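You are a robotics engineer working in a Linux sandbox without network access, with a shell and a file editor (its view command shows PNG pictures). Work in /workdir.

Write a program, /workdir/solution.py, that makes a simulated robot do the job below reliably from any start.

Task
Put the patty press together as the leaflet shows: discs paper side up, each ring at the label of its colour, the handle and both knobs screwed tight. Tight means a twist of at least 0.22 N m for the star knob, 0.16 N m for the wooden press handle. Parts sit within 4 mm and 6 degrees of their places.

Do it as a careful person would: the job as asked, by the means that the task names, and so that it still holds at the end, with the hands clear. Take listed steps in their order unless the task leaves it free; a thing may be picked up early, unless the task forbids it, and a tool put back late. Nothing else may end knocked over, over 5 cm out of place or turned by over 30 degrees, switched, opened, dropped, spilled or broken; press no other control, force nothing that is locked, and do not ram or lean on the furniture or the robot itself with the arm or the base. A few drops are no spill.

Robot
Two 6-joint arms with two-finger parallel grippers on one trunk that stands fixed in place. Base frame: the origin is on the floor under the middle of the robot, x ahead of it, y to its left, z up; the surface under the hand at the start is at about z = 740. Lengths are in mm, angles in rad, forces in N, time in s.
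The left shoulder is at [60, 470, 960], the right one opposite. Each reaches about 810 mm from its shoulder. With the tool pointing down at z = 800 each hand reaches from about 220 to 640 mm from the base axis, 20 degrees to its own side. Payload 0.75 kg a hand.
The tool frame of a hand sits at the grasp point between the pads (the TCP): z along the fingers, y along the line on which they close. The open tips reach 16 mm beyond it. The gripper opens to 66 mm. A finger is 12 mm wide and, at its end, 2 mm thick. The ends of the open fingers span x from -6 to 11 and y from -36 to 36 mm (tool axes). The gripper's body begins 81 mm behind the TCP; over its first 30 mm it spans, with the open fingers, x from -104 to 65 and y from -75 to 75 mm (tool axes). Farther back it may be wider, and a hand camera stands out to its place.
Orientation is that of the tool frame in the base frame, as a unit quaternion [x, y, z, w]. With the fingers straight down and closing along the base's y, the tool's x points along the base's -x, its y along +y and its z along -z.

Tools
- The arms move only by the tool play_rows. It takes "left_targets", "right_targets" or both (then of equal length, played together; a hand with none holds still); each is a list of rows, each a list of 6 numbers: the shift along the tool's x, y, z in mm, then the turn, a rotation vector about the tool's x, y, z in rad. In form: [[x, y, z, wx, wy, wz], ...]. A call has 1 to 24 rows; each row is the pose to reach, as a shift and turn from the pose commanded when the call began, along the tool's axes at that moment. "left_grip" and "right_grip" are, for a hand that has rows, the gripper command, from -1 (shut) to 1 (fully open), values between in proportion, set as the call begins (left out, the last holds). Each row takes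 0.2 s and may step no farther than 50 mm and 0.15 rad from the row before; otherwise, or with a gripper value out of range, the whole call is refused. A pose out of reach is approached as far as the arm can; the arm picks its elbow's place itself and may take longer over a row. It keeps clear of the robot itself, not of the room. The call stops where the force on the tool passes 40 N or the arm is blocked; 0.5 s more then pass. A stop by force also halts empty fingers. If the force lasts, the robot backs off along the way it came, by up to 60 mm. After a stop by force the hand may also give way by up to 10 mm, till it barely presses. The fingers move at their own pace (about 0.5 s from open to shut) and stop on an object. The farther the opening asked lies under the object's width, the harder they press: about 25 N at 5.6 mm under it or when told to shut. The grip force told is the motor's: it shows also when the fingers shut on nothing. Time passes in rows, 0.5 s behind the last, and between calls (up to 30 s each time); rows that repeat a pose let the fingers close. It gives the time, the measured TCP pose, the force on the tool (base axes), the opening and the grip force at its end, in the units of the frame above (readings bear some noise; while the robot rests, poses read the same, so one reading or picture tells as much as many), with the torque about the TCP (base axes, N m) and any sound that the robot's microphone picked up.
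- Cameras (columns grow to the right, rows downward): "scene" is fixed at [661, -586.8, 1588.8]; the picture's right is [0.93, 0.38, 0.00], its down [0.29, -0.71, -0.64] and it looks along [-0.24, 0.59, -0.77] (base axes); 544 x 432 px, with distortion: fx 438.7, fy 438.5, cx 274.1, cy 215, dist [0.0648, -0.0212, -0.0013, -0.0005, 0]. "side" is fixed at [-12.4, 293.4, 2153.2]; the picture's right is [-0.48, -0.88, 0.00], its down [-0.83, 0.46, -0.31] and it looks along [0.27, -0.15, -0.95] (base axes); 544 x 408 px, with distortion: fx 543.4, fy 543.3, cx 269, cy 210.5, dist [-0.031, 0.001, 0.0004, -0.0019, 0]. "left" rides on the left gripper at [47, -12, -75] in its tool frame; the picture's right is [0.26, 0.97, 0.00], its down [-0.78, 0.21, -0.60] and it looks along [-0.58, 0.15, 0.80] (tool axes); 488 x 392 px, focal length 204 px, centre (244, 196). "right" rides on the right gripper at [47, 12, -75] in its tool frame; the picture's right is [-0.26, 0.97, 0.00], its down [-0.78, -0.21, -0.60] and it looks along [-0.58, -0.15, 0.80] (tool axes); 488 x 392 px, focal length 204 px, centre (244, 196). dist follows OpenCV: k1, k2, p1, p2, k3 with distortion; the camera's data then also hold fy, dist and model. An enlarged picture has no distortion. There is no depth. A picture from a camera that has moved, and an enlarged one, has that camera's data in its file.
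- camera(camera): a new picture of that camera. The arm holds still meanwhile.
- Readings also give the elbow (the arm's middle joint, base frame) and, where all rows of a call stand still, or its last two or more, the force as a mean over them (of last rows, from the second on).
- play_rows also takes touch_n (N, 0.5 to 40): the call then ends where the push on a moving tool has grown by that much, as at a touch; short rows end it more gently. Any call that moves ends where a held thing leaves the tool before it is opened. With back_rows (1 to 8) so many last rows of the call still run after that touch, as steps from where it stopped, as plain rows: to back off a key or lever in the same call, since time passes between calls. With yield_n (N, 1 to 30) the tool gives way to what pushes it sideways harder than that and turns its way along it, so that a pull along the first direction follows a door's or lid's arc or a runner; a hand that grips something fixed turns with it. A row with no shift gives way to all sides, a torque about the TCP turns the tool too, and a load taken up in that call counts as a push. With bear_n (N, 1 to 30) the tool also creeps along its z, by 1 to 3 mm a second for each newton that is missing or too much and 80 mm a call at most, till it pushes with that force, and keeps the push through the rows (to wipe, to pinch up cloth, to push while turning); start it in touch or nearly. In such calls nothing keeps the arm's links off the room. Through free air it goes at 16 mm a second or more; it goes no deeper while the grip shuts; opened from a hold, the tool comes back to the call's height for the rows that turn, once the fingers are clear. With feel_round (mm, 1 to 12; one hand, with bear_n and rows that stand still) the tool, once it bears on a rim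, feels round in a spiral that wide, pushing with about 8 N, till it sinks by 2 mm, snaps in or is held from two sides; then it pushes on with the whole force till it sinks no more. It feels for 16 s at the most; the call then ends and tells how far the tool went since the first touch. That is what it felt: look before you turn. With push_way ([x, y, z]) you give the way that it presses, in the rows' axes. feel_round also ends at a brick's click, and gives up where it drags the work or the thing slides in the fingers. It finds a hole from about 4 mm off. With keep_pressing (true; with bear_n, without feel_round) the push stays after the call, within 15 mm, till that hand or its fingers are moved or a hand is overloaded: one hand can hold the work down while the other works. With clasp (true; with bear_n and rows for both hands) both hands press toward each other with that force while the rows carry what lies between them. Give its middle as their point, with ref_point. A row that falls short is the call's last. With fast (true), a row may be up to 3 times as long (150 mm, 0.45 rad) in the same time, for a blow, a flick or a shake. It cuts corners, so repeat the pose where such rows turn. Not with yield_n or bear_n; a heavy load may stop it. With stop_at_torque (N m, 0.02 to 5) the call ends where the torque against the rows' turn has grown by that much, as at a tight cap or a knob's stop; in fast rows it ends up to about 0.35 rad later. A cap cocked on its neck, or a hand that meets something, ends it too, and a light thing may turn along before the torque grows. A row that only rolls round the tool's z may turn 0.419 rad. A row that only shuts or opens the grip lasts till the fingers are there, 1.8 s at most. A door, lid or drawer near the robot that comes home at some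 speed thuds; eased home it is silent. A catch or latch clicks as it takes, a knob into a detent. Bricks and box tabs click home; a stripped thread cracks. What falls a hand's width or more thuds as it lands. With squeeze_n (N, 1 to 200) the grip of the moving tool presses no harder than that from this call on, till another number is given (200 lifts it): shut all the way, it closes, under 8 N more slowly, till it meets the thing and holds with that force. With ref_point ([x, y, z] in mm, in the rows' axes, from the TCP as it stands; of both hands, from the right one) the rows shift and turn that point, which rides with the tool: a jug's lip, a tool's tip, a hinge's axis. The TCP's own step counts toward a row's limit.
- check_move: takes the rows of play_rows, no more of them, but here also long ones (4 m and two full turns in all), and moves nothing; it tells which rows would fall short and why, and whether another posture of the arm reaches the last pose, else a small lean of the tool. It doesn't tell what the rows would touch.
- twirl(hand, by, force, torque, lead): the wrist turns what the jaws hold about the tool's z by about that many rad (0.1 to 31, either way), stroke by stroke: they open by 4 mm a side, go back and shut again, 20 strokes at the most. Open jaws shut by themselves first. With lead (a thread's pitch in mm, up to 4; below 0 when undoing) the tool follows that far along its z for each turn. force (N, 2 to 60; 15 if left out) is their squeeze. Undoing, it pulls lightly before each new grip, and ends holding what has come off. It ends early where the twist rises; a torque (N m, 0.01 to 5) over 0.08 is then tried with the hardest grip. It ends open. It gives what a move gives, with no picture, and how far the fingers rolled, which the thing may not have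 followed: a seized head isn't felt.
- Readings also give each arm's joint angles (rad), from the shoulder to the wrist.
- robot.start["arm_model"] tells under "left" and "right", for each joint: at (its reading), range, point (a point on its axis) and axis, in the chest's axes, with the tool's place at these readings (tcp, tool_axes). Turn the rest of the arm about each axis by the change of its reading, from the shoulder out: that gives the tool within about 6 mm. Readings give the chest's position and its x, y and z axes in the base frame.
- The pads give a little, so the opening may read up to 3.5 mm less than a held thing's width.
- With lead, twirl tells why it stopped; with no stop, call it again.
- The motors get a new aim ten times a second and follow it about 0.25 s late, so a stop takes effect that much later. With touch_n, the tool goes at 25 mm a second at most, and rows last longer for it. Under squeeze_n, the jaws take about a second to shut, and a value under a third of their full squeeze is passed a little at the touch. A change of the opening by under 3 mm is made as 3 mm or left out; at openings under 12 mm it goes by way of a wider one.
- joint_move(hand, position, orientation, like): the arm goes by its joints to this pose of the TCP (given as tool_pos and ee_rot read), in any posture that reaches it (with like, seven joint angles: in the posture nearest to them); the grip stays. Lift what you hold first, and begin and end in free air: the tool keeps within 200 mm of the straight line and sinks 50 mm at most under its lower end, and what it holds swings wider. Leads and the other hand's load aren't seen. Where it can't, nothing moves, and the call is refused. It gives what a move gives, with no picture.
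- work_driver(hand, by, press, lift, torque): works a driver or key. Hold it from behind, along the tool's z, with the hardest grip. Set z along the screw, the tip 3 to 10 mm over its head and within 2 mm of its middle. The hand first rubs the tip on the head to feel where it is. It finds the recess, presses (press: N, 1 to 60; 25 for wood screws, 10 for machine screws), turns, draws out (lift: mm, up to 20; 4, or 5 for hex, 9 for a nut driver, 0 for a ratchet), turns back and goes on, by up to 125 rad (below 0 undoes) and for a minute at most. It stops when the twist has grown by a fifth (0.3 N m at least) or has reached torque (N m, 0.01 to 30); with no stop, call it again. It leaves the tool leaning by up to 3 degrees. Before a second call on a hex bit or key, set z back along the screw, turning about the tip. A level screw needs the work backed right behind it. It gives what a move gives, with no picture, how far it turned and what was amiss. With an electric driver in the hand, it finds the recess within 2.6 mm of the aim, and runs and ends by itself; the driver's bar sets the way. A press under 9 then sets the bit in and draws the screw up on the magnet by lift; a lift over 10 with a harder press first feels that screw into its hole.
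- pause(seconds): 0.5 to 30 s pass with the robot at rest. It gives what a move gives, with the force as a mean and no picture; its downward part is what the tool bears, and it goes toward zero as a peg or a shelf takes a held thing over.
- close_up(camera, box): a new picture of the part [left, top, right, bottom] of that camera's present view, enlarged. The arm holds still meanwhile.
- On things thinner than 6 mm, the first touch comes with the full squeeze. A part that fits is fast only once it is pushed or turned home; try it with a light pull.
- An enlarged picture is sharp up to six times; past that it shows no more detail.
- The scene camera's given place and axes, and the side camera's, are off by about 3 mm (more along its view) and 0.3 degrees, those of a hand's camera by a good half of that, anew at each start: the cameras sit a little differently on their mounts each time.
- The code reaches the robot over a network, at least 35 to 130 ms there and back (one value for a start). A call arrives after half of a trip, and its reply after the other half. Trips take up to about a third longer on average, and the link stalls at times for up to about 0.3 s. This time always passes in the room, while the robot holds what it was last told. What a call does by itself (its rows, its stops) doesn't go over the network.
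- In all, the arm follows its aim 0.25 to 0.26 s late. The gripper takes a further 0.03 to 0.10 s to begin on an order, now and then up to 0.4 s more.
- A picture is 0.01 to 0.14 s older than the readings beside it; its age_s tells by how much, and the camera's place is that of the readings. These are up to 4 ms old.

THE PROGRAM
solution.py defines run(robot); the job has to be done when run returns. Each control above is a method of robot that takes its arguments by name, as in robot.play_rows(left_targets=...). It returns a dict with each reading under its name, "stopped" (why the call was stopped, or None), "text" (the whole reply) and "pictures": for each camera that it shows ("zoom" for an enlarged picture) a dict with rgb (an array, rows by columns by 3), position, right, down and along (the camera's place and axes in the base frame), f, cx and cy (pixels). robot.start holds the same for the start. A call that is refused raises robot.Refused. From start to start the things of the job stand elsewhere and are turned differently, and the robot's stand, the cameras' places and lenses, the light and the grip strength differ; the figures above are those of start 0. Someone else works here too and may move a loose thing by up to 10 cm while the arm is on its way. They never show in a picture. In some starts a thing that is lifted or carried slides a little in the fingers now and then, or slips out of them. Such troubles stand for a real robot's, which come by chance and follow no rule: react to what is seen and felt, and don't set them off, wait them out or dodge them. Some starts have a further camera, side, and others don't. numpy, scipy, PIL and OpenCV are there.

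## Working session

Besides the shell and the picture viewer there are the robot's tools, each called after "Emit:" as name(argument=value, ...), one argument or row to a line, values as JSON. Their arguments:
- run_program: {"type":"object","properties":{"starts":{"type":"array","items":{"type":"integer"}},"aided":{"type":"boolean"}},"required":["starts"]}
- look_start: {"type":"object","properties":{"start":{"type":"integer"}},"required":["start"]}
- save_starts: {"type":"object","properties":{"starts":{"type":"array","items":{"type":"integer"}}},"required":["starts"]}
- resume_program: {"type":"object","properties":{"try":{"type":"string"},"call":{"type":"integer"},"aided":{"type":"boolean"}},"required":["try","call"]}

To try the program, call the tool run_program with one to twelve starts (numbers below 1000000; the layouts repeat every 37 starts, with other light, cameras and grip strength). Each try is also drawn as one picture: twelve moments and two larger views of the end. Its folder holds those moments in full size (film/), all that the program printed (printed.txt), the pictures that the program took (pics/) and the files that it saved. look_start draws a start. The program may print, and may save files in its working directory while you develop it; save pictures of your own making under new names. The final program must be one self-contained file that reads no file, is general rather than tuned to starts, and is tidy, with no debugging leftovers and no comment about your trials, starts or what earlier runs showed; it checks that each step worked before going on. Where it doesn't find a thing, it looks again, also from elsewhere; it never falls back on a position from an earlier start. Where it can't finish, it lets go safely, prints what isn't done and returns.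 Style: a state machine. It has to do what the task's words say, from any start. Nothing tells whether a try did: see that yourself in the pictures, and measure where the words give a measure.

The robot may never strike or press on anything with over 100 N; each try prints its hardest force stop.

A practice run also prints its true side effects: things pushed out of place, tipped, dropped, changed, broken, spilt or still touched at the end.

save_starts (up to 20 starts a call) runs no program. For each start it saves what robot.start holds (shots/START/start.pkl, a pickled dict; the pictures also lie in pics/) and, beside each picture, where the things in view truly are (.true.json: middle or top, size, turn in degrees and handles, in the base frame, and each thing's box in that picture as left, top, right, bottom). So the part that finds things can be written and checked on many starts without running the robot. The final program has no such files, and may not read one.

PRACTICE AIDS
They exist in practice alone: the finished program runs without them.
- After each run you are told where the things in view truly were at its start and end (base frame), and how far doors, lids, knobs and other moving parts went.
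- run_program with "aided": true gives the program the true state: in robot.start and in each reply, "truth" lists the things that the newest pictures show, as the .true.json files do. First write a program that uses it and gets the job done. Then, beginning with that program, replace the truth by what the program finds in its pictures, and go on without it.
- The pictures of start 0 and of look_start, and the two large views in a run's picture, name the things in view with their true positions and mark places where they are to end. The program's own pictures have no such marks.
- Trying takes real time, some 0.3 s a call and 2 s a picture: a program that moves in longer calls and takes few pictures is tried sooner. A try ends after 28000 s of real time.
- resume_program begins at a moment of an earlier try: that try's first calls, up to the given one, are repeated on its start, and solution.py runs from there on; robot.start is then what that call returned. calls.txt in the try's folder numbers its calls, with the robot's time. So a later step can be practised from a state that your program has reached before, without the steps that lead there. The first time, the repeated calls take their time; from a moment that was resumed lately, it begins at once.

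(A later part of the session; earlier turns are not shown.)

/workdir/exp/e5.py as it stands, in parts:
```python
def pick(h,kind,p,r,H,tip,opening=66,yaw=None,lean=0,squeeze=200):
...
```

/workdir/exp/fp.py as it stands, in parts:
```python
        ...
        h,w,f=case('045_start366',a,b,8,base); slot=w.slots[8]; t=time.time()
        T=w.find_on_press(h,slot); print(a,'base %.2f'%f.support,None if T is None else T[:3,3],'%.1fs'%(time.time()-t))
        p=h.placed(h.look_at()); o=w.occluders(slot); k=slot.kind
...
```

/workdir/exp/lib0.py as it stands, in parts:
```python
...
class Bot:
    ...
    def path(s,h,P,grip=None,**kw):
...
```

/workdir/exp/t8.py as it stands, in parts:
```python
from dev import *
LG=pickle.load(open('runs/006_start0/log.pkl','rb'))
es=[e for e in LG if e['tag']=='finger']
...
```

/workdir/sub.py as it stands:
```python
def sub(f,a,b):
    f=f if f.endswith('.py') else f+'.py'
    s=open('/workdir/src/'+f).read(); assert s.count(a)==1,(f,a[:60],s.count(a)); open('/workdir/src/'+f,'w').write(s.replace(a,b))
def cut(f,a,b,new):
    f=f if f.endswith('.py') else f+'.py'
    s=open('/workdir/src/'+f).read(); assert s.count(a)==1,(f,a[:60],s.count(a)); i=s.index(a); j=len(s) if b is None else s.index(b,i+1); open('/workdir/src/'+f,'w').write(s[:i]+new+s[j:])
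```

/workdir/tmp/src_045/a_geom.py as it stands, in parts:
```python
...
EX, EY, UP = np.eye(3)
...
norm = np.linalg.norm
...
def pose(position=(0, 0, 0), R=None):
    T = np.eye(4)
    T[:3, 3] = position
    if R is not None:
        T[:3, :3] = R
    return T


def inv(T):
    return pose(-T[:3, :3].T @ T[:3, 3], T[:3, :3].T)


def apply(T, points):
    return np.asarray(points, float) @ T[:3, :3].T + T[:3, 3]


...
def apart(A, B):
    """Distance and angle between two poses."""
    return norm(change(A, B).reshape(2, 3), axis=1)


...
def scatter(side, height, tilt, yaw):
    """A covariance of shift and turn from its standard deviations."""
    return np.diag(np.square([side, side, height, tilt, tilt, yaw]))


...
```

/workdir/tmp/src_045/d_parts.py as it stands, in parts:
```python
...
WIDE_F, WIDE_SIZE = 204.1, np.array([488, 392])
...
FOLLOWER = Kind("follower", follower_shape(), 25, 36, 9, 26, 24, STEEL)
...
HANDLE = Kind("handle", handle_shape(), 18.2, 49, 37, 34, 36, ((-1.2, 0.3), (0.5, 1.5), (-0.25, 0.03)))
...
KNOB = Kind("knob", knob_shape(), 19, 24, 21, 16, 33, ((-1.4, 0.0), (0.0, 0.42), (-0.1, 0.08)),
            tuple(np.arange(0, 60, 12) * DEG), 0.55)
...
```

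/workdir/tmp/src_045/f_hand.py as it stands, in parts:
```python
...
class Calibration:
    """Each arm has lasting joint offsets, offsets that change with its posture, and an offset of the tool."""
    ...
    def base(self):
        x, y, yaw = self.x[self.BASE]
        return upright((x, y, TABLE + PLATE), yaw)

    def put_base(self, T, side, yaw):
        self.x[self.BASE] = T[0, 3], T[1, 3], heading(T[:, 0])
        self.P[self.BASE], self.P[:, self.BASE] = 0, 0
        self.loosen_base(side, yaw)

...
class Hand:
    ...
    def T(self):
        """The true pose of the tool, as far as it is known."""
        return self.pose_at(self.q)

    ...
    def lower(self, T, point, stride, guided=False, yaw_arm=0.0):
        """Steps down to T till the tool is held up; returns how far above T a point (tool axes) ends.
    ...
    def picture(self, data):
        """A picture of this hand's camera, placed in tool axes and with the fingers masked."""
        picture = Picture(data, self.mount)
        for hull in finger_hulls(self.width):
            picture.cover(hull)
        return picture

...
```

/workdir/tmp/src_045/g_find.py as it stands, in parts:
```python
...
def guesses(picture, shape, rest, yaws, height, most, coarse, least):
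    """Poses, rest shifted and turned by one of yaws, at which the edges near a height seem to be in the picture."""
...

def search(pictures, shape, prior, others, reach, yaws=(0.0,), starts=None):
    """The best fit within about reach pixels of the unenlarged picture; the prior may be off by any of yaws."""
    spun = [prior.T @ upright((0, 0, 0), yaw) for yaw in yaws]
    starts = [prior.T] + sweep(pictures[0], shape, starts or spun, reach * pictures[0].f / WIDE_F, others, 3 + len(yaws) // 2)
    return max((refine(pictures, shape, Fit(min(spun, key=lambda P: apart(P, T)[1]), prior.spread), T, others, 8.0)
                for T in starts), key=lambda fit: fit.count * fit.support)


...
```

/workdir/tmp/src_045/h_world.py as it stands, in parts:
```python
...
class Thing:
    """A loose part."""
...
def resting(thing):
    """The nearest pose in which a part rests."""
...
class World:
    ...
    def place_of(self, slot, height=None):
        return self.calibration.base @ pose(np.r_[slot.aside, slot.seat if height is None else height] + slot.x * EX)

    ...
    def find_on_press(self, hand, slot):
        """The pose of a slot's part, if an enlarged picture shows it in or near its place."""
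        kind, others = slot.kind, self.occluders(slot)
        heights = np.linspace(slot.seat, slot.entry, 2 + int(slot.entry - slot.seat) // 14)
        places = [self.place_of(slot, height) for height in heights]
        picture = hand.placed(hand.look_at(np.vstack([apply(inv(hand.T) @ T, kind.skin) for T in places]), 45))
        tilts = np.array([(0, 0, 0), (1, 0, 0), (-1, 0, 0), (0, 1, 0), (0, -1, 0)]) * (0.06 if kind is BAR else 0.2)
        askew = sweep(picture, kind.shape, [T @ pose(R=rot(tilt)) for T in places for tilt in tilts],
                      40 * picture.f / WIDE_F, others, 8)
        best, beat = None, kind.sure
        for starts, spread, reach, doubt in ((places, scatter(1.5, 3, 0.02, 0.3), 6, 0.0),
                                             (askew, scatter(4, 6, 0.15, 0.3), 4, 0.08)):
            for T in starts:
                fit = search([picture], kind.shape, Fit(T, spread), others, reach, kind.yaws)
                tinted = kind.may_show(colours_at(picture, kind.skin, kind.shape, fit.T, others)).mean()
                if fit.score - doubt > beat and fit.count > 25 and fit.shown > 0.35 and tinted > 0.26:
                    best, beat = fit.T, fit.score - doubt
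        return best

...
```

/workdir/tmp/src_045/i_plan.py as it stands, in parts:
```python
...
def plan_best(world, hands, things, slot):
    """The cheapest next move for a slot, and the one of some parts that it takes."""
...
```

```bash
cd /workdir && cat > exp/fp3.py <<'E'
from exp.lg import *
import time
class H:
    def __init__(s,p): s.p=p; s.T=np.eye(4)
    def look_at(s,*a): return s.p
    def placed(s,p): return p
for d in sys.argv[1:]:
    if not os.path.exists(d+'/log.pkl'): continue
    try: L=Log(d[5:])
    except Exception as e: continue
    groups={}
    for k,f in enumerate(L.fits):
        if f['by']=='find_on_press': groups.setdefault(f['pics'][0][0],k)
    for i,k in groups.items():
        ps,kind,prior,others,f=L.fit(k); e=L.pics[i]
        w=World(Calibration()); w.calibration.put_base(e['base'],1,.01)
        slot=min((s for s in w.slots if s.kind is kind),key=lambda s:norm(w.place_of(s)[:2,3]-prior.T[:2,3]))
        for s in w.slots[:w.slots.index(slot)]: s.height=s.seat
        t=time.time(); T=w.find_on_press(H(ps[0]),slot); t=time.time()-t
        c=[np.array(x['centre']) for x in e['truth'] or [] if all(v in x['name'].split() for v in kind.name.split())]
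        near=min([norm((x-w.place_of(slot)[:3,3])[:2]) for x in c],default=-1)
        print(d[5:],'p%d'%i,kind.name,'true off %.0f'%near,None if T is None else (np.round(apply(inv(w.place_of(slot)),T[:3,3])).tolist(),'err %.0f'%min([norm(apply(T,(0,0,kind.height/2))-x) for x in c],default=-1)),flush=True)
E
time (ls -d runs/029_* runs/03[0-9]_* runs/04[01]_* | xargs -n8 -P2 ./py exp/fp3.py | sort > tmp/fp_before.txt); cat tmp/fp_before.txt
cat > tmp/ed.py <<'E'
from sub import *
sub('h_world.py','''                      40 * picture.f / WIDE_F, others, 8)
        best, beat = None, kind.sure
''','''                      40 * picture.f / WIDE_F, others, 8)
        aside = [guess for T in places for guess in
                 guesses(picture, kind.far, pose(T[2, 3] * UP, T[:3, :3]), (0.0,), T[2, 3] + kind.rim, 4, 1.0, 0.15)]
        best, beat = None, kind.sure
''')
sub('h_world.py','''(askew, scatter(4, 6, 0.15, 0.3), 4, 0.08)):''','''(askew + aside, scatter(4, 6, 0.15, 0.3), 4, 0.08)):''')
E
PYTHONPATH=/workdir python3 tmp/ed.py && ./py exp/fp.py && (ls -d runs/029_* runs/03[0-9]_* runs/04[01]_* | xargs -n8 -P2 ./py exp/fp3.py | sort > tmp/fp_after.txt); diff tmp/fp_before.txt tmp/fp_after.txt
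```

```text
031_start11 p140 follower true off 83 None
031_start11 p144 follower true off 83 None
031_start11 p147 follower true off 83 None
031_start11 p66 disc true off 79 None
031_start12 p158 bar true off 3 ([-2.0, 0.0, 0.0], 'err 1')
031_start12 p170 handle true off -1 None
031_start12 p173 handle true off -1 None
031_start12 p176 handle true off -1 None
031_start12 p41 disc true off 198 None
031_start12 p75 red ring true off 0 ([-1.0, 0.0, -1.0], 'err 1')
031_start13 p116 follower true off 78 None
031_start13 p141 sleeve true off 73 None
031_start13 p63 disc true off 78 None
031_start16 p147 bar true off 1 ([1.0, 0.0, 0.0], 'err 2')
031_start16 p155 handle true off -1 None
031_start16 p208 spring true off 271 None
031_start16 p211 spring true off 271 None
031_start16 p214 spring true off 271 None
031_start16 p95 follower true off 20 ([10.0, -18.0, 17.0], 'err 3')
031_start19 p125 follower true off 73 None
031_start19 p210 spring true off 289 None
031_start37 p122 sleeve true off 285 None
031_start37 p128 sleeve true off 285 None
031_start37 p134 sleeve true off 285 None
031_start37 p137 sleeve true off 285 None
031_start37 p143 sleeve true off 285 None
031_start37 p146 sleeve true off 285 None
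031_start37 p152 sleeve true off 285 None
031_start37 p155 sleeve true off 285 None
031_start37 p161 sleeve true off 285 None
031_start37 p164 sleeve true off 285 None
031_start37 p170 sleeve true off 285 None
031_start37 p173 sleeve true off 285 None
031_start37 p179 sleeve true off 285 None
031_start37 p182 sleeve true off 285 None
031_start38 p119 follower true off 11 ([0.0, 0.0, 1.0], 'err 11')
031_start38 p134 sleeve true off 368 None
031_start38 p140 sleeve true off 368 None
031_start38 p146 sleeve true off 368 None
031_start38 p152 sleeve true off 368 None
031_start38 p158 sleeve true off 368 None
031_start38 p166 sleeve true off 368 None
031_start38 p172 sleeve true off 368 None
031_start38 p178 sleeve true off 368 None
031_start39 p134 follower true off 79 None
031_start39 p189 bar true off 190 None
031_start39 p50 disc true off 79 None
031_start39 p66 disc true off 79 None
031_start4 p145 follower true off 2 ([3.0, -1.0, 1.0], 'err 4')
031_start4 p177 sleeve true off 49 None
031_start4 p72 red ring true off 258 None
031_start4 p75 red ring true off 258 None
031_start4 p78 red ring true off 258 None
031_start5 p129 sleeve true off 353 None
031_start5 p61 disc true off 8 ([-0.0, 1.0, -0.0], 'err 7')
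031_start5 p86 green ring true off -1 None
031_start9 p137 follower true off 80 None
031_start9 p140 follower true off 80 None
031_start9 p144 follower true off 80 None
032_start20 p295 knob true off -1 ([0.0, -1.0, -0.0], 'err -1')
032_start21 p49 disc true off -1 None
032_start22 p125 follower true off -1 None
033_start52 p154 follower true off -1 None
039_start191 p303 knob true off -1 ([1.0, 1.0, 5.0], 'err -1')
039_start206 p318 knob true off -1 ([1.0, 1.0, 5.0], 'err -1')
039_start210 p291 knob true off -1 ([1.0, 1.0, 6.0], 'err -1')
839_right base 0.98 [541.53 -64.53 780.35] 2.0s
   from truth [541.54 -64.53 780.35] score 0.90 sure 0.62 count 185 shown 0.97 tint 0.94
844_right base 0.88 [542.08 -64.46 779.58] 1.9s
   from truth [542.04 -64.46 779.61] score 0.95 sure 0.62 count 188 shown 0.91 tint 0.82
855_left base 0.99 None 1.4s
   from truth [541.   -64.52 779.95] score 0.97 sure 0.62 count 174 shown 0.87 tint 0.80
12c12
< 031_start13 p141 sleeve true off 73 None
---
> 031_start13 p141 sleeve true off 73 ([-79.0, -14.0, -14.0], 'err 8')
37,56d36
< 031_start38 p134 sleeve true off 368 None
< 031_start38 p140 sleeve true off 368 None
< 031_start38 p146 sleeve true off 368 None
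< 031_start38 p152 sleeve true off 368 None
< 031_start38 p158 sleeve true off 368 None
< 031_start38 p166 sleeve true off 368 None
< 031_start38 p172 sleeve true off 368 None
< 031_start38 p178 sleeve true off 368 None
< 031_start39 p134 follower true off 79 None
< 031_start39 p189 bar true off 190 None
< 031_start39 p50 disc true off 79 None
< 031_start39 p66 disc true off 79 None
< 031_start4 p145 follower true off 2 ([3.0, -1.0, 1.0], 'err 4')
< 031_start4 p177 sleeve true off 49 None
< 031_start4 p72 red ring true off 258 None
< 031_start4 p75 red ring true off 258 None
< 031_start4 p78 red ring true off 258 None
< 031_start5 p129 sleeve true off 353 None
< 031_start5 p61 disc true off 8 ([-0.0, 1.0, -0.0], 'err 7')
< 031_start5 p86 green ring true off -1 None
real	2m12.326s
user	3m31.862s
sys	0m2.709s
Traceback (most recent call last):
  File "/workdir/exp/fp3.py", line 19, in <module>
    t=time.time(); T=w.find_on_press(H(ps[0]),slot); t=time.time()-t
                     ~~~~~~~~~~~~~~~^^^^^^^^^^^^^^^
  File "/workdir/src/h_world.py", line 263, in find_on_press
    guesses(picture, kind.far, pose(T[2, 3] * UP, T[:3, :3]), (0.0,), T[2, 3] + kind.rim, 4, 1.0, 0.15)]
    ~~~~~~~^^^^^^^^^^^^^^^^^^^^^^^^^^^^^^^^^^^^^^^^^^^^^^^^^^^^^^^^^^^^^^^^^^^^^^^^^^^^^^^^^^^^^^^^^^^^
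  File "/workdir/src/g_find.py", line 47, in guesses
    window = np.ones((2 * round(8 / chart.cell) + 1,) * 2)
ValueError: negative dimensions are not allowed
```

```bash
cd /workdir && cat > tmp/ed.py <<'E'
from sub import *
sub('h_world.py','''        aside = [guess for T in places for guess in
                 guesses(picture, kind.far, pose(T[2, 3] * UP, T[:3, :3]), (0.0,), T[2, 3] + kind.rim, 4, 1.0, 0.15)]
''','''        aside = [guess for T in places for guess in guesses_beside(picture, kind, T)]
''')
sub('g_find.py','''def search(pictures, shape''','''def guesses_beside(picture, kind, T):
    """Poses at which a part seems to stand near T and at its level, if the camera looks down on that."""
    height = T[2, 3] + kind.rim
    if picture.place[2, 3] < height + 50:
        return []
    found = guesses(picture, kind.far, pose(T[2, 3] * UP, T[:3, :3]), (0.0,), height, 10, 1.0, 0.1)
    return [guess for guess in found if apart(guess, T)[0] < 45]


def search(pictures, shape''')
E
PYTHONPATH=/workdir python3 tmp/ed.py && ./py exp/fp.py && (ls -d runs/029_* runs/03[0-9]_* runs/04[01]_* | xargs -n3 -P2 ./py exp/fp3.py | sort > tmp/fp_after.txt); diff tmp/fp_before.txt tmp/fp_after.txt; wc -l tmp/fp_*.txt
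```

```text
839_right base 0.98 [541.53 -64.53 780.35] 2.2s
   from truth [541.54 -64.53 780.35] score 0.90 sure 0.62 count 185 shown 0.97 tint 0.94
844_right base 0.88 [542.08 -64.46 779.58] 2.3s
   from truth [542.04 -64.46 779.61] score 0.95 sure 0.62 count 188 shown 0.91 tint 0.82
855_left base 0.99 None 1.4s
   from truth [541.   -64.52 779.95] score 0.97 sure 0.62 count 174 shown 0.87 tint 0.80
  66 tmp/fp_after.txt
  66 tmp/fp_before.txt
 132 total
```

```bash
cd /workdir && cat > exp/fp4.py <<'E'
# is there a plan for a follower that stands on its ring's rim?
from exp.lg import *
for run in sys.argv[1:]:
    L=Log(run)
    for k in sorted(L.d['snaps']):
        name,d=pickle.loads(L.d['snaps'][k])
        if 'choose' not in str(name).lower(): continue
        job=L.job(k); w=job.world; slot=next((s for s in w.slots if not s.filled),None)
        if slot is w.slots[8]: break
    for s in w.slots: s.twist={HANDLE:.16,KNOB:.22}.get(s.kind,0)
    old=[t for t in w.things if t.kind is FOLLOWER]
    if not old: continue
    w.things=[t for t in w.things if t.kind is not FOLLOWER]
    out=[]
    for off in ((-11,-18),(11,18),(-20,0),(20,0)):
        t=Thing(FOLLOWER,w.place_of(slot,26)@pose((*off,0)),home=resting(old[0])); w.things.append(t)
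        m,_=plan_best(w,job.hands,[t],slot); w.things.remove(t)
        out.append(None if m.pick is None else (m.pick.hand.side,m.pick.lean,round(float(m.cost),1),m.spot is None))
    print(run,w.calibration.base[:2,3],out)
E
ls -d runs/*_start33 runs/*_start70 runs/*_start107 runs/*_start144 runs/*_start181 2>/dev/null; ./py exp/fp4.py 039_start191 039_start200 039_start205 $(ls runs/*_start33/log.pkl 2>/dev/null | cut -d/ -f2)
```

```text
runs/034_start33
039_start191 [518.68 -85.56] [('right', 8, 0.8, True), ('right', 8, 1.0, True), ('right', 8, 0.8, True), ('right', 8, 0.9, True)]
039_start200 [ 487.91 -215.98] [('right', 8, 0.3, True), ('right', -15, 0.4, True), ('right', 8, 0.3, True), ('right', -15, 0.5, True)]
039_start205 [505.88 -85.63] [('right', 8, 0.5, True), ('right', 8, 0.7, True), ('right', 8, 0.5, True), ('right', 8, 0.6, True)]
```

```bash
cd /workdir && ./mk; echo "dev marks: $(grep -c 'RESUME\|SPY' solution.py)"; diff tmp/solution_045.py solution.py; awk 'length>130' solution.py | wc -l
```

```text
dev marks: 0
1033a1034,1042
> def guesses_beside(picture, kind, T):
>     """Poses at which a part seems to stand near T and at its level, if the camera looks down on that."""
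>     height = T[2, 3] + kind.rim
>     if picture.place[2, 3] < height + 50:
>         return []
>     found = guesses(picture, kind.far, pose(T[2, 3] * UP, T[:3, :3]), (0.0,), height, 10, 1.0, 0.1)
>     return [guess for guess in found if apart(guess, T)[0] < 45]
> 
> 
1378a1388
>         aside = [guess for T in places for guess in guesses_beside(picture, kind, T)]
1381c1391
<                                              (askew, scatter(4, 6, 0.15, 0.3), 4, 0.08)):
---
>                                              (askew + aside, scatter(4, 6, 0.15, 0.3), 4, 0.08)):
0
```

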